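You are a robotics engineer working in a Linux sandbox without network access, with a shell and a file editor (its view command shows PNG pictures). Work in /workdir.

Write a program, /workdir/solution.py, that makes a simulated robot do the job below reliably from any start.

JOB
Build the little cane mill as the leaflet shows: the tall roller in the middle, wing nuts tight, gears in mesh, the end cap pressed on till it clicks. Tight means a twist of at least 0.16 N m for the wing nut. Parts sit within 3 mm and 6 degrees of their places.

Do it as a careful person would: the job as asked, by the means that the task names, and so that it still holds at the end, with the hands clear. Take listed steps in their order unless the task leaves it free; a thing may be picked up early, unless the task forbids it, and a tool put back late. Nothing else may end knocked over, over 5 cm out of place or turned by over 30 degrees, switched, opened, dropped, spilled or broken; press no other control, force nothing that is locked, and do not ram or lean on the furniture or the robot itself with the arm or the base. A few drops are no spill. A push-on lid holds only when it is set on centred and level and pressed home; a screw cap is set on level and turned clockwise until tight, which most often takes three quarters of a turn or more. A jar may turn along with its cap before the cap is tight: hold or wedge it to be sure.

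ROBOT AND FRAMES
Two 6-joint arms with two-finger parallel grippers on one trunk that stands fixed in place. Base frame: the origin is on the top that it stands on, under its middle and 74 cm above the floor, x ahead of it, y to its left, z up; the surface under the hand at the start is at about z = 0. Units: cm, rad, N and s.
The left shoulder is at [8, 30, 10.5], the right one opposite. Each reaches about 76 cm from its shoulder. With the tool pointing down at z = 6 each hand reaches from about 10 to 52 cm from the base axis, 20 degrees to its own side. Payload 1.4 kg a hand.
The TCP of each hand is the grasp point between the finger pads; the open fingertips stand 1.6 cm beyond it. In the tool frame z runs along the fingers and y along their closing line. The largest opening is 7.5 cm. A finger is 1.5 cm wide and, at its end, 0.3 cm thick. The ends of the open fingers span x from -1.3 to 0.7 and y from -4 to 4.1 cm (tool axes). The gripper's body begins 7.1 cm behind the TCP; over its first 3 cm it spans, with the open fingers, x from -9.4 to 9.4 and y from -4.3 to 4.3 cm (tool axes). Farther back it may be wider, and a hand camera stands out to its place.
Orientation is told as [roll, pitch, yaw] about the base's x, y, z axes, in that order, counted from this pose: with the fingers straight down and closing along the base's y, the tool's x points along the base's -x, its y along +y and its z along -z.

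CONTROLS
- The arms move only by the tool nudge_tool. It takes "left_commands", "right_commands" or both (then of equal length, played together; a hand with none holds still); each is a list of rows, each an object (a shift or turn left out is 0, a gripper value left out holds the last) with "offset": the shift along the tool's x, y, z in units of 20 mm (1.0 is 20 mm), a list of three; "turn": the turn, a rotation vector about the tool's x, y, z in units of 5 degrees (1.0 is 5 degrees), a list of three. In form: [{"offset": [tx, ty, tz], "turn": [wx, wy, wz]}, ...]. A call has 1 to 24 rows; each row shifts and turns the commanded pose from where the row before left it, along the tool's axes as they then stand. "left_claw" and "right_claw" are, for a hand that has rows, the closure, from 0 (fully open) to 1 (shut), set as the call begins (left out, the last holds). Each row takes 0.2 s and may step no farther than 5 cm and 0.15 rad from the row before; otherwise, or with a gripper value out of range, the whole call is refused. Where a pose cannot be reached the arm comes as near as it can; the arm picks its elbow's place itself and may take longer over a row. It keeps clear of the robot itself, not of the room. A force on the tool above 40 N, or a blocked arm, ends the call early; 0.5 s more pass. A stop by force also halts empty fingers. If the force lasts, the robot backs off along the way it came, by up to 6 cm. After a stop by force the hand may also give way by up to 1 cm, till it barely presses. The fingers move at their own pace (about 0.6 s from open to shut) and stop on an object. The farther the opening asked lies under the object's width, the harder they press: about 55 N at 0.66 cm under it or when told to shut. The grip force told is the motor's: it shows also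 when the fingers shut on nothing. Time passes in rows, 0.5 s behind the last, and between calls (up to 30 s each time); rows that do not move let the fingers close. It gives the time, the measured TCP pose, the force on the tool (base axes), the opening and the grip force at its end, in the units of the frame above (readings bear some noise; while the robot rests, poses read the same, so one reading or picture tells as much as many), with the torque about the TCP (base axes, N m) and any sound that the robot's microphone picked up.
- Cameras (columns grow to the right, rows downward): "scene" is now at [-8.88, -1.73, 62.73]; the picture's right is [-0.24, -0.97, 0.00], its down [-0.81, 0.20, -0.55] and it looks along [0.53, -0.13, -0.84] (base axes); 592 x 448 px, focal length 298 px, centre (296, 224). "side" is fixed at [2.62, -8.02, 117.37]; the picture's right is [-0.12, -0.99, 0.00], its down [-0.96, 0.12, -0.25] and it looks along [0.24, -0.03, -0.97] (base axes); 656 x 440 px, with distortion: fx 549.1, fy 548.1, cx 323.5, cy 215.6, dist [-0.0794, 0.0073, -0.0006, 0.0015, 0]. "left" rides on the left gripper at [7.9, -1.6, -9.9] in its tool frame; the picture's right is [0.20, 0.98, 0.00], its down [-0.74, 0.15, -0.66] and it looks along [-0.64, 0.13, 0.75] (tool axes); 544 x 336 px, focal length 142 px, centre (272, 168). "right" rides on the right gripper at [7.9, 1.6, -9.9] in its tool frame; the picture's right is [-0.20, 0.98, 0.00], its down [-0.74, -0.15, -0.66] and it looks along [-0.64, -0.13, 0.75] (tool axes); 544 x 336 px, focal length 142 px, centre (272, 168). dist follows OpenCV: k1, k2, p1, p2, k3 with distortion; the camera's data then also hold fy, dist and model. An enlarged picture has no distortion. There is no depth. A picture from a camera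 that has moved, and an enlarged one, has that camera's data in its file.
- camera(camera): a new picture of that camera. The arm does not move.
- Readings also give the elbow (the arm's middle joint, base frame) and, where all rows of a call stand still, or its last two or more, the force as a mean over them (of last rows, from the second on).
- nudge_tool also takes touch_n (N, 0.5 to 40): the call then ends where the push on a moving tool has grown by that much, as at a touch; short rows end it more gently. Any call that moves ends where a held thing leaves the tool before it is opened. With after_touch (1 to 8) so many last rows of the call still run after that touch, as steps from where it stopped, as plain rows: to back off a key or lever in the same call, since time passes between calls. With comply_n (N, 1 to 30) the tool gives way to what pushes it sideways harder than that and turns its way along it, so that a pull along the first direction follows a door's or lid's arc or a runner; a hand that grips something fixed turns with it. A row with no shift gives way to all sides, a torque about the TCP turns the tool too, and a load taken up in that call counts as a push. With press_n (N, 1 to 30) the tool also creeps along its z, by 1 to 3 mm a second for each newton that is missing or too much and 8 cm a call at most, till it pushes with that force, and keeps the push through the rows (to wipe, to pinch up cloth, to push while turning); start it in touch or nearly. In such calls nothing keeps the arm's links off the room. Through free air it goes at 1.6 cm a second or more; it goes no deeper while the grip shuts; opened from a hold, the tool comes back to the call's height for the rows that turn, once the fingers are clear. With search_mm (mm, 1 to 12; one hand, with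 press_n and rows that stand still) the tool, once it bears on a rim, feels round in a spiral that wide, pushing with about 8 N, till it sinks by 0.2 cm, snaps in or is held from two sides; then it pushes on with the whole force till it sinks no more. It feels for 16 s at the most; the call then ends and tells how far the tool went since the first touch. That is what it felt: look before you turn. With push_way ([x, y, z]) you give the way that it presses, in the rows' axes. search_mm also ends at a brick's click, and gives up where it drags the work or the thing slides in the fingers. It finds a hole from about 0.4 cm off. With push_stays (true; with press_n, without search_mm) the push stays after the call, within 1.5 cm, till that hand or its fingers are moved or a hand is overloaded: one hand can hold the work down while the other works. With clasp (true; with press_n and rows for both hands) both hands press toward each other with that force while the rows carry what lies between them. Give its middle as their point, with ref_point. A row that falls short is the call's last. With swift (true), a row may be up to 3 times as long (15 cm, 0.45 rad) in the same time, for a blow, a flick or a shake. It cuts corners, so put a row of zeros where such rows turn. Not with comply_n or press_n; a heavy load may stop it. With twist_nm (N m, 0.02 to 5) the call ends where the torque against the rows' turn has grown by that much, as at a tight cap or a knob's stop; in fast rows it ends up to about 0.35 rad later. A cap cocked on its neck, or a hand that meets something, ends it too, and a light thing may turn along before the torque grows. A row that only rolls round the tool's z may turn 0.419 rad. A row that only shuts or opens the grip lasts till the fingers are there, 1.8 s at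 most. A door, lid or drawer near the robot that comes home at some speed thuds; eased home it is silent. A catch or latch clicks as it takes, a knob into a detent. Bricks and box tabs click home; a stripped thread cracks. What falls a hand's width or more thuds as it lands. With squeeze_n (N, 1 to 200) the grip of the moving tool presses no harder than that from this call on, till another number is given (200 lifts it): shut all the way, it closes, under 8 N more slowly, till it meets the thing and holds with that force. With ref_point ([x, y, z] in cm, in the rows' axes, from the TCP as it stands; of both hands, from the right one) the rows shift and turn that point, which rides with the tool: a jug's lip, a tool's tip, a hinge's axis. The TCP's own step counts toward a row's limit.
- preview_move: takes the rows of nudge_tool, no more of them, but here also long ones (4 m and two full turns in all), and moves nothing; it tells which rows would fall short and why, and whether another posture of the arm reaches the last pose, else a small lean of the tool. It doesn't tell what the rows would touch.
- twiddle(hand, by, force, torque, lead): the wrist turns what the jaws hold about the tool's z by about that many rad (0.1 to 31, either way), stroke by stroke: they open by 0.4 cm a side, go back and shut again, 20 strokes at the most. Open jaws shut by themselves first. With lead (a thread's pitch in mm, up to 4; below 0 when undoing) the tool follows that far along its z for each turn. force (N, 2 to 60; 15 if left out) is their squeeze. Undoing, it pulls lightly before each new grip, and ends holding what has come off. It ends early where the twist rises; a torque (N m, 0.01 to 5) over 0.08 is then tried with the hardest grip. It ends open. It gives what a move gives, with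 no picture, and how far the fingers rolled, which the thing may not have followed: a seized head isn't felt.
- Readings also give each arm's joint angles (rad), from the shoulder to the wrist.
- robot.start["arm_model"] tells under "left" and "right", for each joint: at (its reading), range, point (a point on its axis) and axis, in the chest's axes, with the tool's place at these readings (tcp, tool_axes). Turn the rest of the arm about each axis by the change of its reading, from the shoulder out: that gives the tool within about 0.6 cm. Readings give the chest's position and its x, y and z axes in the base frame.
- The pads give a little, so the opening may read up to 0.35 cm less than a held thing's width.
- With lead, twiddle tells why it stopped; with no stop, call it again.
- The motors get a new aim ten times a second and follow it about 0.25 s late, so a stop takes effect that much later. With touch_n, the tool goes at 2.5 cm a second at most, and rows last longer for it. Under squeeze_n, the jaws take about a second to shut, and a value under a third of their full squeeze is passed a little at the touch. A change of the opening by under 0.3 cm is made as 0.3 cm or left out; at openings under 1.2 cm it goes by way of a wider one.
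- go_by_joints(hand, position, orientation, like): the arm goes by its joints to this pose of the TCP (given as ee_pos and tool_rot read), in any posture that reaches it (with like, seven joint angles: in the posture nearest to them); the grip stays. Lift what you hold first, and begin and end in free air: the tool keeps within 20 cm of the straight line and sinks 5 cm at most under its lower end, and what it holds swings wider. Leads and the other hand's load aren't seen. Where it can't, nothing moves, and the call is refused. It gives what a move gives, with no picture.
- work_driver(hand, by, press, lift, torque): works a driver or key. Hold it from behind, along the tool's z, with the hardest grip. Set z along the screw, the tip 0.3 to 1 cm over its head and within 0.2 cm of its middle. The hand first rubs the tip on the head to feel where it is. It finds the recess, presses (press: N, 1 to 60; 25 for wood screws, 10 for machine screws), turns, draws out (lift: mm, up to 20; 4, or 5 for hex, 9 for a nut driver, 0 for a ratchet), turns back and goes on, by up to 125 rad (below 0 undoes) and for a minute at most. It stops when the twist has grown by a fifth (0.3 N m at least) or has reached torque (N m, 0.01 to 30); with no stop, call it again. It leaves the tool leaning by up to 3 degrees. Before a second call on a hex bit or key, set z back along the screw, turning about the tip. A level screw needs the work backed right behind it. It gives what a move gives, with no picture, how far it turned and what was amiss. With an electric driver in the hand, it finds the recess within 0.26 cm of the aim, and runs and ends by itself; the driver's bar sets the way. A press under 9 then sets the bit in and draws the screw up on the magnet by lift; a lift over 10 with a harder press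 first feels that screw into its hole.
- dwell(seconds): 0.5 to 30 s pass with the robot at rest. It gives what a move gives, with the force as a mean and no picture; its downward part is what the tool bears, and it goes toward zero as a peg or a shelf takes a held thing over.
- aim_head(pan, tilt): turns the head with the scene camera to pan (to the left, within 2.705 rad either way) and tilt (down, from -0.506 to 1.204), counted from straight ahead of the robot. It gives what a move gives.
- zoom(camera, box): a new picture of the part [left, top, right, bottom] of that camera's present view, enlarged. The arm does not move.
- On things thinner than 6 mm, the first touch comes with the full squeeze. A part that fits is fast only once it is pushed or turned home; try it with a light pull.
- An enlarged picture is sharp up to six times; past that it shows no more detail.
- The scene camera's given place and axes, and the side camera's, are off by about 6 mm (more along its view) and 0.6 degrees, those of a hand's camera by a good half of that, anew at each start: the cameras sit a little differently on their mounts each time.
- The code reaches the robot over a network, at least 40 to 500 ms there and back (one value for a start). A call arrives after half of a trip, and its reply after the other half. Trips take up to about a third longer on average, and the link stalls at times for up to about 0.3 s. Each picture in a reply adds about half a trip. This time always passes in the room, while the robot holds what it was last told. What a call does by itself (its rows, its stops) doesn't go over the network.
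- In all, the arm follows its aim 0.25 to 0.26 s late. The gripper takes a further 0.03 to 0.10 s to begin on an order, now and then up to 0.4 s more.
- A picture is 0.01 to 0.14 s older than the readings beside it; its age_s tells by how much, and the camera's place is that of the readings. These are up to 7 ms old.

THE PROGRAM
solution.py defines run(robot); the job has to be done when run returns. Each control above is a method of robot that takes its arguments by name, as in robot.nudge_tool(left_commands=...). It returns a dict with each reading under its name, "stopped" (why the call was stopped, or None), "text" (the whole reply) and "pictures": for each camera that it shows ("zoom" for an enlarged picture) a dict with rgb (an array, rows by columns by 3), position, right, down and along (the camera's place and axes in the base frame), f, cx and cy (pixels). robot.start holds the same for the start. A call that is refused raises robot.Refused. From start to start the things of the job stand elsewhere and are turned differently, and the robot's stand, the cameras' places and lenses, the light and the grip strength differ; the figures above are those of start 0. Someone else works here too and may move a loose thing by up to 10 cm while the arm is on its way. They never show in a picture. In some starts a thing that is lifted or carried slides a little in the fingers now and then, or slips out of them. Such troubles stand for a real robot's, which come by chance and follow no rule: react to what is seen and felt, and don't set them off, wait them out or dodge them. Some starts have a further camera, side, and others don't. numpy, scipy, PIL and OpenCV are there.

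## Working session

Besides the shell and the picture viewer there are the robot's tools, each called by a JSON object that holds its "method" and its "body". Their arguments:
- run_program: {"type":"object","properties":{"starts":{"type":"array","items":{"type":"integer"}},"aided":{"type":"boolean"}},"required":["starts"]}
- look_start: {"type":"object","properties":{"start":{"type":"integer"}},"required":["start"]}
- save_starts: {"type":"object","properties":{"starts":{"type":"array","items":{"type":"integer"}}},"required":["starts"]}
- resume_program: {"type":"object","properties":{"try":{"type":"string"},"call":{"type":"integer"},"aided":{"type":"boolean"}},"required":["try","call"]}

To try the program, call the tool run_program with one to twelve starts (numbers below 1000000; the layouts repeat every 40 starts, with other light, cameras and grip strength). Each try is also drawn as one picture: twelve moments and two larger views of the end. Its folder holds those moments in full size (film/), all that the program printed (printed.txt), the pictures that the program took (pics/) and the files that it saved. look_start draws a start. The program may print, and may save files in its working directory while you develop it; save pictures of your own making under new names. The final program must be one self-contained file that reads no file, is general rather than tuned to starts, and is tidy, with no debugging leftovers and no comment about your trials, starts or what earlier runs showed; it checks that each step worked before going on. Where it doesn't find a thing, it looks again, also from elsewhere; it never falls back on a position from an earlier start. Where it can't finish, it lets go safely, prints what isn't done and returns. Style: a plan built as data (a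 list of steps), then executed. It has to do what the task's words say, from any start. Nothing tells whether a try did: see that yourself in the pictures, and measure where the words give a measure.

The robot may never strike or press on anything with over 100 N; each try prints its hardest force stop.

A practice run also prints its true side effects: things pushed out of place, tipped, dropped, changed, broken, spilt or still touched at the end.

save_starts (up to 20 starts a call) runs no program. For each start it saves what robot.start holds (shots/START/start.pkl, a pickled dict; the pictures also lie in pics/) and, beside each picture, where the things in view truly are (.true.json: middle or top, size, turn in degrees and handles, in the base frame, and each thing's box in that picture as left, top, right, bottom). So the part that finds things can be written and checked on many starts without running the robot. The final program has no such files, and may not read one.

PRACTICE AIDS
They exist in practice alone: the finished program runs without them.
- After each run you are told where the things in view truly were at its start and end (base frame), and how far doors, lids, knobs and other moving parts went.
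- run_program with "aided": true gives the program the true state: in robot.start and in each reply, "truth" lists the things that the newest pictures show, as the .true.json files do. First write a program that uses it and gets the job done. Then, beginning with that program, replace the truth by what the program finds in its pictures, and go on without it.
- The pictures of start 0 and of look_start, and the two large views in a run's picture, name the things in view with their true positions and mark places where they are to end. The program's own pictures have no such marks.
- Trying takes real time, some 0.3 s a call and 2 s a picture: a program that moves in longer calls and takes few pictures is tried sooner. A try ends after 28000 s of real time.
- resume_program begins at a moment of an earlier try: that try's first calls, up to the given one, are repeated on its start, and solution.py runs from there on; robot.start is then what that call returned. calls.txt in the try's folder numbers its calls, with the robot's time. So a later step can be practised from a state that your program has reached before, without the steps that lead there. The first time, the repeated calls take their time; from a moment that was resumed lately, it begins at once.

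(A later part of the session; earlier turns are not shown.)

View /workdir/tmp/m.png

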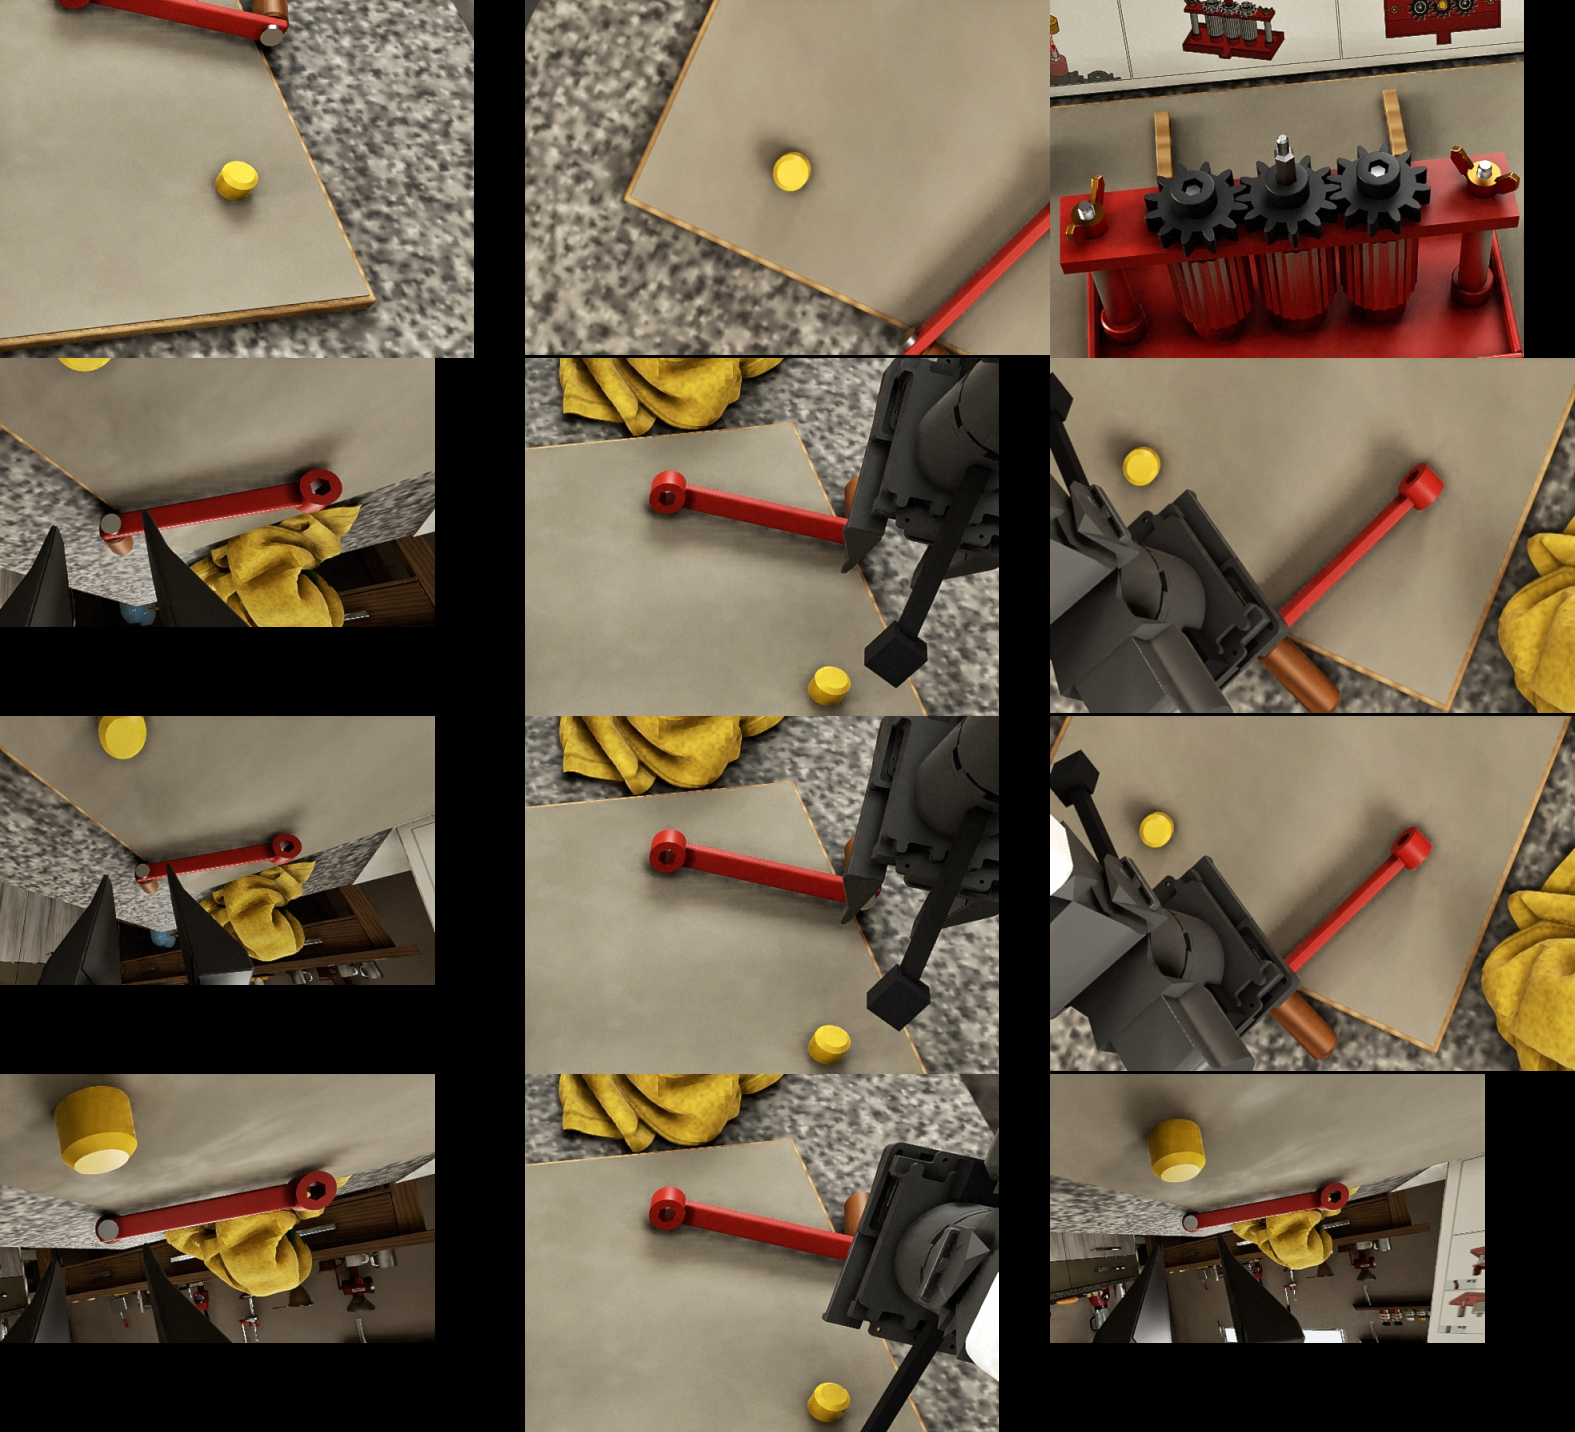

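```bash
cd /workdir && cat src/g_eyes.py
```

```text
# ---------------------------------------------------------------- telling the parts in pictures

HUES = {"red": (-16, 10), "bronze": (12, 41), "yellow": (43, 85)}


def ramp(x, zero, one):
    return np.clip((x - zero) / (one - zero), 0, 1)


def grey_of(rgb):
    """The colour that grey things have in a picture."""
    pixels = rgb[::3, ::3, :3].reshape(-1, 3).astype(np.float32)
    dull = pixels[np.ptp(pixels, axis=1) < 0.4 * pixels.max(1)]
    return np.maximum(np.median(dull if len(dull) else pixels, 0), 20)


def colour_share(view, colour, vivid=0.4):
    """How much each pixel looks like that colour, from 0 to 1."""
    balanced = cv2.GaussianBlur(view.rgb.astype(np.float32), (0, 0), 0.8) / view.grey
    hue, vividness, light = cv2.split(cv2.cvtColor(balanced.astype(np.float32), cv2.COLOR_RGB2HSV))
    if colour == "black":
        return ramp(light, 0.8, 0.5) * ramp(vividness * light, 0.25, 0.15)
    hue, (low, high) = (hue + 60) % 360 - 60, HUES[colour]
    in_hue = ramp(hue, low - 4, low + 4) * ramp(hue, high + 4, high - 4)
    return ramp(vividness, vivid - 0.1, vivid + 0.1) * ramp(light, 0.08, 0.2) * in_hue


def edge_field(view, blur, known, margin=2):
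    """At each pixel, twice the angle of the edge there, as a vector as long as the edge is clear,
    and whether anything but the known solids may show there."""
    image = view.level(max(0.7, 0.4 * blur))
    gx, gy = (cv2.Sobel(image, cv2.CV_32F, dx, 1 - dx, scale=max(1.0, 0.4 * blur) / 8) for dx in (1, 0))
    xx, yy, xy = (cv2.transform(product, np.ones((1, 3))) for product in (gx * gx, gy * gy, gx * gy))
    power = xx + yy + (0.9 + 0.014 * image[..., 0]) ** 2
    shows = ~silhouette(view, known, 2) & ~silhouette(view, view.covers, margin)
    return cv2.GaussianBlur(np.dstack([xx - yy, 2 * xy, power]) * (shows / power)[..., None], (0, 0), blur)


def silhouette(view, solids, grow=0):
    mask = np.zeros(view.rgb.shape[:2], np.uint8)
    for shape, T in solids:
        M = inv(view.C) @ T
        for hull in shape.hulls:
            seen = apply(M, hull)
            if seen[:, 2].max() > 1:
                corners = np.clip(view.pixels(seen), -9000, 9000).round().astype(np.int32)
                cv2.fillConvexPoly(mask, cv2.convexHull(corners), 1)
    return (cv2.dilate(mask, np.ones((2 * grow + 1,) * 2, np.uint8)) if grow else mask) > 0


def grid(area, pitch):
    x0, x1, y0, y1 = area
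    return np.stack(np.meshgrid(np.arange(x0, x1, pitch), np.arange(y0, y1, pitch), indexing="ij"), -1)


def sample(image, uv):
    return cv2.remap(image.astype(np.float32, copy=False), uv.astype(np.float32), None, cv2.INTER_LINEAR)


def foot_guess(views):
    """The pose in the base frame at which the foot's outline has the most red in it and the least round it."""
    xy, around = grid((5, 66, -60, 50), 0.25), grid((-16, 16.1, -16, 16.1), 0.25)
    pts = np.dstack([xy, np.full(xy.shape[:2], 1.5 - TABLE)])
    red, tried = sum(sample(colour_share(view, "red", 0.25), view.project(pts)) for view in views), []
    for R in (rot(Z * turn * DEG) for turn in range(-90, 90, 2)):
        outside = (abs(around @ R[:2, :2]) - (6.1, 13.1)).max(-1)
        merit = cv2.filter2D(red, -1, np.select([outside < 0, outside < 1.5], [1.0, -1.0]))
        tried.append((merit.max(), pose([*xy.reshape(-1, 2)[merit.argmax()], -TABLE], R)))
    return max(tried, key=lambda pair: pair[0])[1]


def match(view, field, shape, T, offsets):
    """How well a shape's edges agree with an edge field at T moved by each offset, the share of them that may show,
    and their length."""
    sighting = Sighting(view, shape, [T], most=90, pitch=0.25 * view.scale(T[:3, 3]))
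    _, uv, normals, _ = sighting.trace(False)
    if len(uv) < 8:
        return np.zeros(len(offsets)), np.zeros(len(offsets)), 0.0
    middle = apply(T, shape.centre)
    uv, shifts = uv.astype(np.float32), (view.project(middle + offsets) - view.project(middle)).astype(np.float32)
    got = cv2.remap(field, shifts[:, :1] + uv[:, 0], shifts[:, 1:] + uv[:, 1], cv2.INTER_NEAREST)
    weights = np.zeros((len(uv), 3, 2), np.float32)
    weights[:, 0, 0], weights[:, 1, 0] = normals[:, 0] ** 2 - normals[:, 1] ** 2, 2 * normals.prod(1)
    weights[:, 2, 1] = 1
    return *(got.reshape(len(offsets), -1) @ weights.reshape(-1, 2) / len(uv)).T, sighting.length


def orientations(kind):
    """The ways in which a part may lie, in steps that shift its ends by a few mm."""
    step = min(0.5 / kind.shape.radius, 25 * DEG)

    def steps(span, size):
        return np.linspace(0, span, max(1, round(span / size)), endpoint=False)

    rolls = steps(2 * math.pi / kind.turns, min(step, 10 * DEG if kind is GEAR else 1)) if kind.turns < 24 else [0.0]
    tilted = [rot(Z * azimuth) @ rot(Y * tilt * DEG) @ rot(Z * (roll - azimuth)) for tilt in kind.tilts
              for azimuth in steps(2 * math.pi * (tilt % 180 > 0), step / max(math.sin(tilt * DEG), 0.3))
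              for roll in (rolls[:3] if kind is GEAR else rolls)]
    return tilted + [rot(Z * azimuth) @ rot(X * rest * DEG) @ rot(Z * sum(roll) * DEG)
                     for _, rest, *roll in kind.lays if rest not in kind.tilts for azimuth in steps(2 * math.pi, step)]


def guesses(kind, views, point, reach, known, count=5):
    """The poses near a point at which a part's edges agree with the views: the best few, and the best at each tilt."""
    fields = [edge_field(view, 0.09 * view.scale(point), known) for view in views]
    square = grid((-reach, reach + 0.01) * 2, 0.1 + 0.03 * reach).reshape(-1, 2)
    grids = [square[np.linalg.norm(square, axis=1) <= reach] @ view.C[:3, :2].T for view in views]
    found = []
    for R in orientations(kind):
        T = resting(kind, R, point)
        middle, merit = apply(T, kind.middle), 0.0
        A, b = np.diag([0.001, 0.001, 0.03]), np.zeros(3)
        sights = []
        for view, field, offsets in zip(views, fields, grids):
            agreement, _, length = match(view, field, kind.pattern, T, offsets)
            if agreement.max() > 0.12:
                best = offsets[agreement.argmax()]
                ray = unit(middle + best - view.C[:3, 3])
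                across = np.eye(3) - np.outer(ray, ray)
                A, b = A + across, b + across @ best
                merit += (agreement.max() - 0.12) * length
                sights.append((across, best, length))
        shift = np.linalg.solve(A, b)
        merit -= sum(0.1 * length * min(np.linalg.norm(across @ (shift - best)) / 0.3, 2) ** 2
                     for across, best, length in sights)
        found.append((merit, shifted(T, shift)))
    kept = []
    for _, T in sorted(found, key=lambda pair: -pair[0]):
        new_tilt = all(abs(T[2, 2] - other[2, 2]) > 0.01 for other in kept)
        if new_tilt or len(kept) < count and all(unlikeness(kind, T, other) > 0.4 for other in kept):
            kept.append(T)
    return kept


def unlikeness(kind, A, B):
    """By how much (cm) two poses of a part differ in the room that they take."""
    return float(kind.shape.distance(apply(inv(A) @ B, kind.skin)).max())


def evidence(kind, fit, T, others):
    """How much of the pictures a fitted part explains."""
    total = sum((support - 0.22) * s.length for support, s in zip(fit.support, fit.sightings))
    if kind.colour in HUES or kind.colour == "black":
        for view in (s.view for s in fit.sightings):
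            inside = silhouette(view, [(kind.shape, T)]) & ~silhouette(view, others + view.covers)
            total += 1.5 * (colour_share(view, kind.colour)[inside] - 0.4).sum() / view.scale(T[:3, 3]) ** 2
    return total


def fit_part(kind, views, T, covers, shift=0.25, turn=None, scales=(1.0, 0.3, 0.0)):
    turn = min(8.0, 20.0 / kind.shape.radius) if turn is None else turn
    unknown = Unknown(T, shift, turn, about=apply(T, kind.middle))
    cameras = {view: [Unknown(view.C, 0.2, 0.001)] for view in views if view.camera in ARM_BASE and len(views) > 1}
    sightings = [Sighting(view, kind.shape, [unknown], cameras.get(view), covers, 300) for view in views]
    fit = Fit(sightings, sum(cameras.values(), [unknown]))
    return fit.run(scales), unknown.T


def identify(world, kinds, views, point, reach):
    """The part near a point that best explains the views, with the evidence for it and its fit."""
    covers, known, tried = world.covers(), world.solids(fixtures=False), []
    rigid = known + [solid for solid in world.bystanders if solid[0] is LEAFLET_SHAPE]
    for kind in kinds:
        for T in guesses(kind, views, point, reach, known):
            fit, T = fit_part(kind, views, T, covers)
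            skin = apply(T, kind.skin)
            amiss = max(-world.distance(skin, rigid).min(), world.distance(skin, world.solids()).min())
            tried.append((evidence(kind, fit, T, covers) - 15 * max(amiss - 0.4, 0), fit, Part(kind, T)))
    return max(tried, key=lambda entry: entry[0])


# ---------------------------------------------------------------- the cameras

AREA = (-28.0, 36.0, -56.0, 58.0)
SEARCHES = [[BRIDGE, CRANK], [BUSH, NUT], [CAP], [KING_ROLLER, SIDE_ROLLER], [GEAR], [SPACER]]


class Eyes:
    def __init__(self, link, world):
        self.link, self.world, self.lenses = link, world, link.robot.start["pictures"]
        self.fixes = {camera: np.eye(4) for camera in self.lenses if camera not in world.arms}
        self.greys = {}

    def place(self, camera):
        if camera in self.fixes:
            return self.fixes[camera] @ camera_pose(self.lenses[camera])
        return self.world.arms[camera].camera_at(self.world.arms[camera].q)

    def shoot(self, camera, point, height):
        """An enlarged picture that spans about so many cm from top to bottom round a point."""
        lens, C = self.lenses[camera], self.place(camera)
        size, seen = np.array(lens["rgb"].shape[1::-1]), apply(inv(C), point)
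        depth = max(seen[2], 1.0)
        flat = seen[:2] / depth
        k1, k2 = lens["dist"][:2] if lens.get("dist") is not None else (0.0, 0.0)
        middle = lens["f"] * flat * (1 + k1 * (flat @ flat) + k2 * (flat @ flat) ** 2) + (lens["cx"], lens["cy"])
        half = size / 2 * np.clip(height * lens["f"] / depth / size[1], 1 / 6, 0.98)
        middle = np.clip(middle, half, size - half)
        picture = self.link.call("zoom", camera=camera, box=[*(middle - half), *(middle + half)])["pictures"]["zoom"]
        if camera not in self.greys or height > 30:
            self.greys[camera] = grey_of(picture["rgb"])
        covers = [cover for arm in self.world.arms.values() for cover in arm.covers(camera != arm.side)]
        return View(picture, C, camera, covers, self.greys[camera])

    def shoot_fixed(self, point, height):
        return [self.shoot(camera, point, height) for camera in self.fixes]

    def close_ups(self, arm):
        """A function that takes pictures of a point with this hand's camera and the fixed ones."""
        return lambda point, height: [self.shoot(arm.side, point, height)] + self.shoot_fixed(point, height)

    def find_mill(self):
        """Set the world frame on the mill's foot, and put the fixed cameras right by it. Returns whether it showed."""
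        guess, mills = foot_guess(self.shoot_fixed(np.array([33.0, -10.0, 2.0]), 90.0)), {}
        for camera in self.fixes:
            tiles = [self.shoot(camera, apply(guess, (4, y, 2)), 47.0) for y in (36, -35, 0)]
            score, mill = max((self._fit_mill(tiles, guess, spread) for spread in (1, 1.7)), key=lambda pair: pair[0])
            say("foot", camera, "%.2f" % score, mill[:3, 3], guess[:3, 3], "%.1f %.1f" % (heading(mill[:3, 0]) / DEG, heading(guess[:3, 0]) / DEG))  # DEV
            if score > 0.28:
                mills[camera] = mill
        if mills:
            self.fixes = {camera: inv(mill) for camera, mill in mills.items()}
            x, y, turn = np.mean([(*T[:2, 3], heading(T[:3, 0])) for T in mills.values()], 0)
            self.world.set_stand(inv(pose((x, y, -TABLE), rot(Z * turn))))
        return bool(mills)

    @staticmethod
    def _fit_mill(tiles, guess, spread):
        mill = Unknown(guess, 1.0 * spread, [0.8, 0.8, 1.5 * spread])
        sightings = [Sighting(view, shape, [mill], most=400) for view in tiles for shape in (FOOT_SHAPE, BOARD_SHAPE)]
        return Fit(sightings, [mill]).run((1.0, 0.5, 0.2, 0.05, 0.0)).score, mill.T

    def _follow_foot(self, views, spread):
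        """Move the mill to where its foot shows. Returns how clearly it does."""
        world = self.world
        for doubt in (spread, 0.3):
            mill = Unknown(world.mill, [doubt, doubt, 0.01], [0.01, 0.01, 4 * doubt])
            sightings = [Sighting(view, FOOT_SHAPE, [mill], covers=world.solids(fixtures=False)) for view in views]
            fit = Fit(sightings, [mill]).run((1.0, 0.5, 0.2, 0.0, 0.0))
            far, turn = gap(mill.T, world.mill)
            say("mill %.2f" % fit.score, fit.counts, mill.T[:3, 3], "%.2f" % (heading(mill.T[:3, 0]) / DEG))  # DEV
            if far + 10 * turn < 0.2:
                break
            world.move_mill(mill.T)
        return fit.score * (sum(fit.counts) > 150)

    def check_mill(self):
        """See whether the foot has shifted. Returns the topmost parts in it that don't show where they should."""
        world, before = self.world, self.world.mill
        views = self.shoot_fixed(before[:3, 3] + 4 * Z, 28.0)
        for spread in (0.3, 1.0, 2.5):
            if self._follow_foot(views, spread) > 0.35 + 0.03 * spread:
                break
            world.move_mill(before)
        topmost = [part for part in world.seated() if world.is_open(part.seat, part.kind, world.parts)]
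        return [part for part in topmost if self.is_absent(part, views)]

    def is_absent(self, part, views):
        fit, T = fit_part(part.kind, views, part.T, self.world.covers([part]), 0.15, 2.0)
        if part.seat is None or fit.score < 0.35 and sum(fit.counts) > 60: say("   still", part.kind.name, "%.2f" % fit.score, fit.counts, apply(T, part.kind.middle) - part.middle)  # DEV
        return sum(fit.counts) > 60 and fit.score < 0.3

    def find_turn(self, part, shape, period):
        """See how a seated part is turned, by a shape on it that repeats after so many degrees."""
        views, covers = self.shoot_fixed(apply(part.seat, shape.centre), 8.0), self.world.covers([part])
        tried = []
        for turn in range(-period // 2, period // 2, period // 6):
            place = Unknown(part.seat @ spin(turn * DEG), [0.1, 0.1, 0.04], [0.01, 0.01, period / 15])
            cameras = [Unknown(view.C, 0.05, 0.001) for view in views]
            sightings = [Sighting(view, shape, [place], [eye], covers, pitch=1.0) for view, eye in zip(views, cameras)]
            fit = Fit(sightings, [place] + cameras).run((1.0, 0.3, 0.0, 0.0))
            tried.append((fit.score, rotvec(inv(part.seat) @ place.T)[2], fit))
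        score, turn, fit = max(tried, key=lambda entry: entry[0])
        part.T = part.seat = part.seat @ spin(turn)
        say("turn", part.kind.name, ["%.0f:%.2f" % (t[1] / DEG, t[0]) for t in tried], "-> %.1f" % (wrap(heading(part.T[:3, 0]), 60 * DEG) / DEG), fit.counts)  # DEV
        show("turn", fit)  # DEV
        return heading((inv(self.world.mill) @ part.T)[:3, 0])

    def check_parts(self):
        """Look again at the loose parts, and forget those that aren't where they were."""
        for part in self.world.loose():
            if self.is_absent(part, self.shoot_fixed(part.middle, 2 * part.kind.shape.radius + 6)):
                self.world.lose(part)

    def tiles(self):
        middles = [np.array([x, y, 2.0]) for x in (-10.0, 14.0) for y in (37, -35, 1)]
        return [view for middle in middles for view in self.shoot_fixed(middle, 48.0)]

    def find_bystanders(self, tiles):
        """The leaflet and the cloth, which the arms keep clear of."""
        views = self.shoot_fixed(np.array([28.0, 0.0, 10.0]), 50.0)
        fits = []
        for x in (21.0, 24.0):
            stand = Unknown(pose((x, 0, TABLE)), [2.0, 3.0, 0.05], [0.1, 0.1, 4.0])
            sightings = [Sighting(view, LEAFLET_SHAPE, [stand]) for view in views]
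            fit = Fit(sightings, [stand]).run((1.0, 0.5, 0.2, 0.05, 0.0))
            fits.append((fit.score, stand.T))
        score, T = max(fits, key=lambda pair: pair[0])
        self.world.bystanders.append((LEAFLET_SHAPE, T))
        xy = grid(np.add(AREA, (0, 10, 0, 0)), 0.5)
        yellow = self._cue(tiles, lambda view: colour_share(view, "yellow"), xy, 2.5, [])
        labels, count = ndimage.label(ndimage.binary_opening(yellow > 0.4, iterations=3))
        for patch in (xy[labels == label] for label in range(1, count + 1)):
            if len(patch) > 150:
                centre = cv2.minEnclosingCircle(patch.astype(np.float32))[0]
                heap = heap_shape(0.5 + 0.5 * math.sqrt(len(patch) / math.pi))
                self.world.bystanders.append((heap, pose((*centre, TABLE))))
        return score

    def _cue(self, views, paint, xy, height, known):
        """What the views' paint shows at that height over each place, leaving out what is known."""
        pts = np.dstack([xy, ground(xy) + height])
        total, weight = 0.0, 1e-6
        for view in views:
            uv = view.project(pts)
            seen = view.inside(uv) & (sample(silhouette(view, view.covers, 12), uv) < 0.5)
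            total = total + seen * sample(paint(view) * ~silhouette(view, known, 2), uv)
            weight = weight + seen
        return total / weight

    def _template_cue(self, views, kind, xy):
        """For each place, how well the best of a few poses of a part agrees with the views, and its height."""
        solids = self.world.solids()
        known = self.world.solids(fixtures=False) + [(FOOT_SHAPE, self.world.mill), (RIM_SHAPE, np.eye(4))]
        fields = [edge_field(view, 0.16 * view.scale(np.zeros(3)), known, 25) for view in views]
        girth = kind.shape.half[0]
        best, heights = np.zeros(xy.shape[:2]), np.zeros(xy.shape[:2])
        turns = [np.eye(3)] + [rot(Z * azimuth * DEG) @ rot(Y * 90 * DEG) for azimuth in range(0, 180, 20)]
        for i, j in itertools.product(range(0, xy.shape[0], 40), range(0, xy.shape[1], 40)):
            patch, cells = xy[i:i + 40, j:j + 40], np.s_[i:i + 40, j:j + 40]
            centre = np.array([*patch.mean((0, 1)), 0.0])
            offsets = np.dstack([patch, ground(patch)]).reshape(-1, 3) - centre
            pairs = nearest_views(views, fields, centre)
            for R in turns if pairs else ():
                height = -((kind.skin - kind.middle) @ R[2]).min()
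                T = pose(centre + Z * height - R @ kind.middle, R)
                matches = [match(view, field, kind.pattern, T, offsets)[:2] for view, field in pairs]
                agreement, share = np.transpose(matches, (1, 0, 2))
                each = agreement / np.sqrt(np.maximum(share, 0.3))
                core = apply(T, kind.middle + np.outer((-1, 1), Z) * (3.0 - girth))[:, None] + offsets
                fits = World.distance_to(core.reshape(-1, 3), solids).reshape(2, -1).min(0) > girth - 1.2
                got = (fits * (each.mean(0) + each.max(0)) / 2).reshape(patch.shape[:2])
                heights[cells] = np.where(got > best[cells], height, heights[cells])
                best[cells] = np.maximum(got, best[cells])
        return best, heights

    def candidates(self, views, kind):
        """Points where the views seem to show such a part that isn't known yet, the likeliest first."""
        xy, height = grid(AREA, 0.3), 1.2
        if kind.colour in ("steel", "grey"):
            cue, height = self._template_cue(views, kind, xy)
            least = 0.15
        else:
            in_tray = kind.colour != "red" and any(part.kind.colour == kind.colour for part in self.world.lost)
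            known = [solid for solid in self.world.solids() if not in_tray or solid[0] is not FOOT_SHAPE]
            known.append((RIM_SHAPE, np.eye(4)))
            blur, least = {"red": (4.0, 0.04), "black": (1.3, 0.4)}.get(kind.colour, (0.7, 0.06))
            cue = self._cue(views, lambda view: colour_share(view, kind.colour), xy, height, known)
            cue = ndimage.gaussian_filter(cue, blur / 0.3)
        peaks = (cue == ndimage.maximum_filter(cue, 11)) & (cue > least)
        pts = np.dstack([xy, ground(xy) + height])[peaks][np.argsort(-cue[peaks])]
        return pts[self.world.distance(pts, self.world.solids()) > 0.4]

    def name_part(self, kinds, close_up, point, enough=9.0):
        """Look for a missing part at a point. One that is clearly there is known from now on; a hint is a lead."""
        size = max(kind.shape.radius for kind in kinds)
        views = close_up(point, 2 * size + 6)
        worth, fit, part = identify(self.world, self.world.missing(kinds), views, point, 1.2 + 0.25 * size)
        say("  ", point, part.kind.name, "score %.2f worth %.1f" % (fit.score, worth), part.middle, "%.0f" % (part.tilt / DEG), fit.counts)  # DEV
        seen_twice = sum(count > 30 for count in fit.counts) > 1
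        if fit.score > (0.36 if seen_twice else 0.41) and worth > enough or fit.score > 0.47 and worth > 5:
            self.world.add(part)
            return True
        if fit.score > 0.26 and worth > 4:
            self.world.leads.append((worth, part))
        return False

    def sort_rollers(self):
        """Of the loose rollers, the one that shows the most of a long shaft is the tall one."""
        world, readings = self.world, []
        rollers = world.loose(KING_ROLLER) + world.loose(SIDE_ROLLER)
        for roller in rollers if world.loose(KING_ROLLER) and len(rollers) == 3 else ():
            views, covers = self.shoot_fixed(apply(roller.T, 7 * Z), 24.0), world.covers([roller])
            ends = [roller.T, roller.T @ pose(10.5 * Z, rot(X * math.pi))][:1 + (roller.tilt > 45 * DEG)]
            best = {}
            for kind in (KING_ROLLER, SIDE_ROLLER):
                fits = [fit_part(kind, views, T, covers, 0.15, 2.0) for T in ends]
                best[kind] = max(((evidence(kind, fit, T, covers), T) for fit, T in fits), key=lambda pair: pair[0])
            readings.append((best[KING_ROLLER][0] - best[SIDE_ROLLER][0], roller, best))
        for rank, (_, roller, best) in enumerate(sorted(readings, key=lambda reading: -reading[0])):
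            say("sort", roller.kind.name, roller.middle, ["%.1f" % v[0] for v in best.values()])  # DEV
            roller.kind = SIDE_ROLLER if rank else KING_ROLLER
            roller.T = best[roller.kind][1]

    def survey(self, views, close_up):
        """Find the parts that aren't known yet; close_up(point, height) gives views of a point."""
        for kinds in SEARCHES:
            checked, points = [], None
            while self.world.missing(kinds) and len(checked) < 13:
                if points is None:
                    points = list(self.candidates(views, kinds[-1]))
                points = [p for p in points if all(np.linalg.norm(p - q) > 1.5 for q in checked)]
                if not points:
                    break
                checked.append(points[0])
                if self.name_part(kinds, close_up, points[0]):
                    points = None


def nearest_views(views, fields, point):
    """For each camera, the view that has the point nearest to its middle, with its field."""
    best = {}
    for view, field in zip(views, fields):
        off = np.abs(view.project(np.array(point)) / view.size - 0.5).max()
        if off < best.get(view.camera, (0.55,))[0]:
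            best[view.camera] = (off, view, field)
    return [entry[1:] for entry in best.values()]
```

```bash
cd /workdir && cat src/h_plan.py
```

```text
# ---------------------------------------------------------------- choosing grips and ways

APPROACH = 4.0
REGRASP_COST = 4.0
LEAST_PLAY = 0.6
NUT_OPENING, SHOVE_OPENING = 5.3, 1.3


@dataclass(eq=False)
class Spot:
    """A pose in which a part is picked up or let go, good as well after each 1/turns of a turn round its axis.
    Its way from there is told as (height, turn) pairs. Let go there, it comes to lie at `rest`."""
    T: np.ndarray
    turns: int
    way: tuple = ((0.0, 0.0), (3.0, 0.0))
    rest: object = None
    cost: float = 0.0
    socket: bool = False

    def poses(self):
        return self.T @ np.array([spin(2 * math.pi * k / self.turns) for k in range(self.turns)])


@dataclass
class Grips:
    """Poses of the tool in a part's frame, with the part's width there and a cost for each."""
    poses: np.ndarray
    widths: np.ndarray
    costs: np.ndarray


def station(T, height, turn=0.0):
    return pose(Z * height) @ T @ spin(turn)


def hidden_share(kind, grip, width):
    """How much of a gripped part's edges the fingers hide from the hand's camera."""
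    eye = apply(grip, np.mean(list(CAMERA_BOX.values()), 0))
    return covered(kind.shape.edges_from(eye, 4)[0], eye, hand_covers(grip, width)).mean()


@lru_cache(maxsize=None)
def grips_of(kind):
    found = []
    for hold in kind.holds:
        balls = hand_balls("right", hold.width + 0.3), hand_balls("left", hold.width + 0.3)
        balls = np.vstack([np.vstack(balls) - (0, 0, back, 0) for back in (0, 1, 2, 3)])
        leans = range(-175, 180, 5) if kind.turns < 24 else range(-170, 181, 10)
        for bearing, lean in itertools.product(hold.headings, leans):
            y = rot(Z * bearing * DEG) @ X
            R = frame((0, 0, 0), rot(y * lean * DEG) @ -Z, y)[:3, :3]
            for depth, cost in ((1.35, 0.9), (1.1, 0.4), (0.7, 0.1), (0.2, 0.0)):
                G = pose(hold.point - R @ (0.3 * depth - 0.45, 0, depth), R)
                if (kind.solid.distance(apply(G, balls[:, :3])) - balls[:, 3]).min() > 0.08:
                    unseen = max(hidden_share(kind, G, hold.width) - 0.5, 0)
                    found.append((G, hold.width, hold.cost + cost + 4.0 * unseen))
    return Grips(*(np.array(column) for column in zip(*found)))


def levelled(kind, T):
    """The same pose of a round part, turned so that its x axis is level."""
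    if kind.turns < 24 or math.hypot(T[2, 0], T[2, 1]) < 0.05:
        return T
    return T @ spin(math.atan2(-T[2, 0], T[2, 1]))


def strain(world, arm, stations, openings, without=()):
    """What it costs to take the tool through each column of poses (stations, n, 4, 4); infinite where it can't be."""
    q, room = arm.joints(stations)
    room, costs = room.min(0), np.full(len(openings), np.inf)
    for opening in np.unique(openings[room > 0.07]):
        some = np.flatnonzero((openings == opening) & (room > 0.07))
        some = some[world.clearance(stations[0, some], hand_balls(arm.side, opening), []) > 0.1]
        gaps = np.full(len(some), 1.0)
        for at in q:
            gaps = np.minimum(gaps, world.arm_clearance(arm, at[some], opening, without, reach=1.0))
            some, gaps = some[gaps > 0.1], gaps[gaps > 0.1]
        costs[some] = 0.15 / gaps + 0.1 / room[some]
    return costs


def rate(world, arm, part, spot, grips):
    """For each grip, what it costs to have it at a spot, and the part's pose there at that cost."""
    places = spot.poses()
    up = (places[:, None] @ grips.poses).reshape(-1, 4, 4)[:, 2]
    widths, costs = np.tile(grips.widths, len(places)), np.full(len(up), np.inf)
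    hanging = (widths > 1.2) | (part.kind.colour != "steel") | (spot.T[2, 2] > 0.9)
    alive = (up[:, 2] < 0.2) & (abs(up[:, 1]) < 0.6) & hanging
    stations = [(station(places, *point)[:, None] @ grips.poses).reshape(-1, 4, 4)[alive] for point in spot.way]
    stations = np.array(stations + [stations[0] @ pose(-Z * APPROACH)])
    costs[alive] = strain(world, arm, stations, np.round(widths[alive] + LEAST_PLAY, 1), [part])
    looking_away = np.maximum(up @ arm.mount[:, 2] + 0.45, 0)
    shaky = np.tile(np.maximum(grips.costs - 2.0, 0), len(places))
    fiddly = spot.socket * (2.5 * (1 + up[:, 2]) + 5.0 * (looking_away + shaky))
    costs = costs + 1.5 * up[:, 1] ** 2 + 0.5 * (1 + up[:, 2]) + fiddly
    costs = costs.reshape(len(places), -1)
    return costs.min(0) + spot.cost, places[costs.argmin(0)]


def fingertip_at(point, lean):
    """The tool's pose with its fingertips on a point, closing along y and leaning that far toward x."""
    R = frame((0, 0, 0), rot(Y * -lean) @ -Z, Y)[:3, :3]
    return pose(point - R @ FINGERTIP, R)


def widest_sweep(world, seat, nut):
    """The arm and the grip that can turn a nut on its stud the farthest, and from which bearing to which."""
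    bearings, options = np.arange(0, 360, 4) * DEG, []
    for arm, lean in itertools.product(world.arms.values(), np.arange(5, 41, 5) * DEG):
        grip = fingertip_at(0.55 * Z, lean)
        stations = np.array([[station(seat, height, bearing) @ grip for bearing in bearings] for height in (0, 1.6)])
        costs = sum(strain(world, arm, stations, np.full(len(bearings), opening), [nut])
                    for opening in (1.8, NUT_OPENING))
        runs, _ = ndimage.label(np.tile(costs < np.inf, 2))
        if runs.any():
            run = np.flatnonzero(runs == 1 + np.bincount(runs[runs > 0] - 1).argmax()) * 4 * DEG
            spare = max(np.ptp(run) - 184 * DEG, 0) / 2
            merit = min(np.ptp(run), 184 * DEG) + 0.2 * spare - 0.5 * lean
            options.append((merit, arm, grip, run[-1] - spare, run[0] + spare))
    if not options:
        raise Trouble("no hand can turn the wing nut")
    return max(options, key=lambda option: option[0])[1:]


def free_places(world, part):
    """Places on the board or the table with room to lay a part down and take it again."""
    xy, solids = grid(AREA, 2.0).reshape(-1, 2), world.solids([part]) + world.stand
    x0, x1, y0, y1 = BOARD
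    beyond = np.maximum(np.maximum(x0 - xy[:, 0], xy[:, 0] - x1), np.maximum(y0 - xy[:, 1], xy[:, 1] - y1))
    room = np.min([World.distance_to(np.column_stack([xy, ground(xy) + z]), solids, 10.0) for z in (0.5, 3.0)], 0)
    usable = (room > 3.2) & (abs(beyond) > 3.5) & (xy[:, 0] > -19) & (xy[:, 0] < 28) & (abs(xy[:, 1]) < 46)
    reaches = [np.linalg.norm(xy - apply(arm.stand, ARM_BASE[arm.side])[:2], axis=1) for arm in world.arms.values()]
    places = []
    for reach in reaches + [np.maximum(*reaches)]:
        merit = np.minimum(room, 5.0 + part.kind.shape.radius / 2) - 0.2 * abs(reach - 30) - 1.0 * (beyond > 0)
        merit[~usable] = -np.inf
        for _ in range(3):
            if merit.max() > -np.inf:
                places.append(xy[merit.argmax()])
                merit[np.linalg.norm(xy - places[-1], axis=1) < 8] = -np.inf
    return np.unique(places, axis=0)


def way_stations(world, part, lays=None):
    """Spots where a part can be let go to be taken anew."""
    kind, spots, solids = part.kind, [], world.solids([part]) + world.stand
    for xy in free_places(world, part):
        rests = {}
        for bearing, (let_go, rest, *roll) in itertools.product(range(0, 360, 30), lays or kind.lays):
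            on_end = let_go % 180 == 0
            if on_end and bearing >= (360 // kind.turns if kind.turns < 6 else 1):
                continue
            T = resting(kind, rot(Z * bearing * DEG) @ rot(X * let_go * DEG) @ rot(Z * sum(roll) * DEG), xy)
            skin = apply(T, kind.skin)
            low = skin[:, 2] < skin[:, 2].min() + 0.5
            uneven = np.ptp(ground(skin[low])) > 0 or skin[:, 2].min() > ground(xy) + 0.05
            if uneven or World.distance_to(skin, solids).min() < 0.9:
                continue
            cost = 0.04 * abs(let_go - rest) + 0.5 * (rest % 180 > 0)
            spot = Spot(T, kind.turns if on_end or kind.turns < 24 else 2, cost=cost)
            key = (rest, bearing if rest % 180 or on_end else 0)
            if let_go == rest:
                rests[key] = spot
            spot.rest = rests.get(key)
            if spot.rest:
                spots.append(spot)
    if kind.colour == "steel":
        for xy in HOLDERS:
            if World.distance_to(np.array([(*xy, 5.0)]), world.solids([part], False), 9.0)[0] > 2.8:
                spots.append(Spot(pose((*xy, 0.1)), 24, socket=True, cost=0.5))
                spots[-1].rest = spots[-1]
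    return spots


class Route:
    """How to get a part to one of some goals: in one grip if that is easy, else by way of other spots."""

    def __init__(self, world, part, goals):
        self.world, self.part, self.grips = world, part, grips_of(part.kind)
        part.T = levelled(part.kind, part.T)
        start = Spot(part.T, part.kind.turns)
        self.spots, self.onward = list(goals), np.zeros(len(goals))
        take, poses = self._rate(start)
        for side, tool in part.misses:
            tools = poses @ np.tile(self.grips.poses, (2, 1, 1))
            turn = np.trace(tools[:, :3, :3] @ tool[:3, :3].T, axis1=1, axis2=2)
            take = take + 3.0 * (turn > 2.85) * np.repeat([arm == side for arm in world.arms], len(self.grips.costs))
        take = take + np.tile(self.grips.costs, 2)
        put = np.array([self._rate(goal)[0] for goal in goals])
        if take.min() < np.inf and (take + put).min() > REGRASP_COST + 2.0:
            put = self._add_stations(put)
        total = take + (put + self.onward[:, None]).min(0)
        best = int(total.argmin())
        self.cost, self.arm = total[best], list(world.arms.values())[best // len(self.grips.costs)]
        self.grip, self.width, self.grip_cost = (column[best % len(column)] for column in astuple(self.grips))
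        self.start, self.planned = poses[best], self._planned_spot(put[:, best], best)

    def _planned_spot(self, costs, best):
        spot = self.spots[int((costs + self.onward).argmin())]
        return spot, self._rate(spot)[1][best]

    def _rate(self, spot):
        rated = [rate(self.world, arm, self.part, spot, self.grips) for arm in self.world.arms.values()]
        return [np.concatenate(column) for column in zip(*rated)]

    def _add_stations(self, put):
        goals, stations = len(self.spots), way_stations(self.world, self.part)
        self.spots += stations
        put = np.vstack([put] + [self._rate(spot)[0] for spot in stations])
        take = put[[self.spots.index(spot.rest) for spot in stations]] + np.tile(self.grips.costs, 2) + REGRASP_COST
        self.onward = np.r_[self.onward, np.full(len(stations), np.inf)]
        for _ in range(4):
            self.onward[goals:] = (take + (put + self.onward[:, None]).min(0)).min(1)
        return put

    def next_spot(self, grip):
        """Where to take the part, now that it is gripped so, and its pose there."""
        found = best_spot(self.world, self.arm, self.part, grip, self.width, self.spots, self.onward, self.grip_cost)
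        if not found and not alike(grip, self.grip):
            raise Trouble(f"the {self.part.kind.name} has shifted in the fingers")
        return found or self.planned


def taking_costs(world, part):
    spot = Spot(part.T, part.kind.turns)
    return np.concatenate([rate(world, arm, part, spot, grips_of(part.kind))[0] for arm in world.arms.values()])


def taking_cost(world, part, others):
    """What the easiest grip on a part costs, if of the loose parts only it and these others were there."""
    return taking_costs(world.with_parts(world.seated() + [part, *others]), part).min()


def clearing_routes(world, part):
    """Routes that take aside the loose parts which keep the hands from this one."""
    kept, hindering = [], []
    if taking_cost(world, part, kept) == np.inf:
        return
    for other in sorted(set(world.loose()) - {part}, key=lambda p: -np.linalg.norm(p.middle - part.middle)):
        (kept if taking_cost(world, part, kept + [other]) < np.inf else hindering).append(other)
    for other in hindering:
        spots = [spot for spot in way_stations(world, other) if gap(spot.T, other.T)[0] > 4]
        for spot in spots:
            afterwards = taking_cost(world, part, kept + [Part(other.kind, spot.rest.T)])
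            spot.cost += REGRASP_COST * (spot.rest.T[2, 2] < 0.9) + 2 * afterwards
        if any(spot.cost < np.inf for spot in spots):
            yield Route(world, other, [spot for spot in spots if spot.cost < np.inf])


def shoves(world, part):
    """Fingertip pushes that slide a part, as (how easy it may then be to grip, arm, part, tool's start, move)."""
    kind, skin = part.kind, apply(part.T, part.kind.skin)
    rest = world.with_parts([other for other in world.parts if other is not part])
    stances = [(0, 180), (15, 180), (38, 0), *itertools.product((0, 20, 38), (90, -90))]
    stances = np.array([spin(turn * DEG) @ fingertip_at(0.55 * Z, lean * DEG) for lean, turn in stances])
    openings = np.full(len(stances), SHOVE_OPENING)
    for bearing, far in itertools.product(np.arange(0, 360, 30) * DEG, (2.5, 5.0)):
        way = rot(Z * bearing) @ X
        track = np.linspace(skin, skin + way * (far + 0.5), 8)
        gaps = [world.distance(at + 0.3 * Z, rest.solids() + world.stand).min() for at in track]
        if min(gaps) < min(gaps[0], 0) - 0.1:
            continue
        behind = part.middle + way * (((skin - part.middle) @ way).min() - 1.4)
        tools, move = pose([*behind[:2], ground(part.middle)]) @ spin(bearing) @ stances, way * (far + 0.8)
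        pushing = np.array([pose(move * share) @ tools for share in (0.33, 0.67, 1)])
        costs = np.array([strain(world, arm, np.array([tools, pose(3 * Z) @ tools]), openings)
                          + strain(rest, arm, pushing, openings) for arm in world.arms.values()])
        if costs.min() < np.inf:
            outcomes = [resting(kind, rot(Z * turn * DEG) @ part.T[:3, :3], part.middle + far * way)
                        for turn in (0, 0, -25, 25, -50, 50)]
            ease = np.mean([np.log1p(np.isfinite(taking_costs(rest, Part(kind, T))).sum()) for T in outcomes])
            side, stance = np.unravel_index(costs.argmin(), costs.shape)
            yield ease - 0.1 * costs.min(), list(world.arms.values())[side], part, tools[stance], move


def cheapest(routes):
    return min((route for route in routes if route.cost < np.inf), key=lambda route: route.cost, default=None)


def best_spot(world, arm, part, grip, width, spots, onward, grip_cost=0.0):
    """Where to let a part go, as it is gripped: the spot and the part's pose there, or None."""
    grips, best = Grips(grip[None], np.array([width]), np.array([grip_cost])), (np.inf, None)
    for index in np.argsort(onward):
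        if onward[index] < best[0]:
            cost, poses = rate(world, arm, part, spots[index], grips)
            best = min(best, (cost[0] + onward[index], (spots[index], poses[0])), key=lambda option: option[0])
    return best[1]
```

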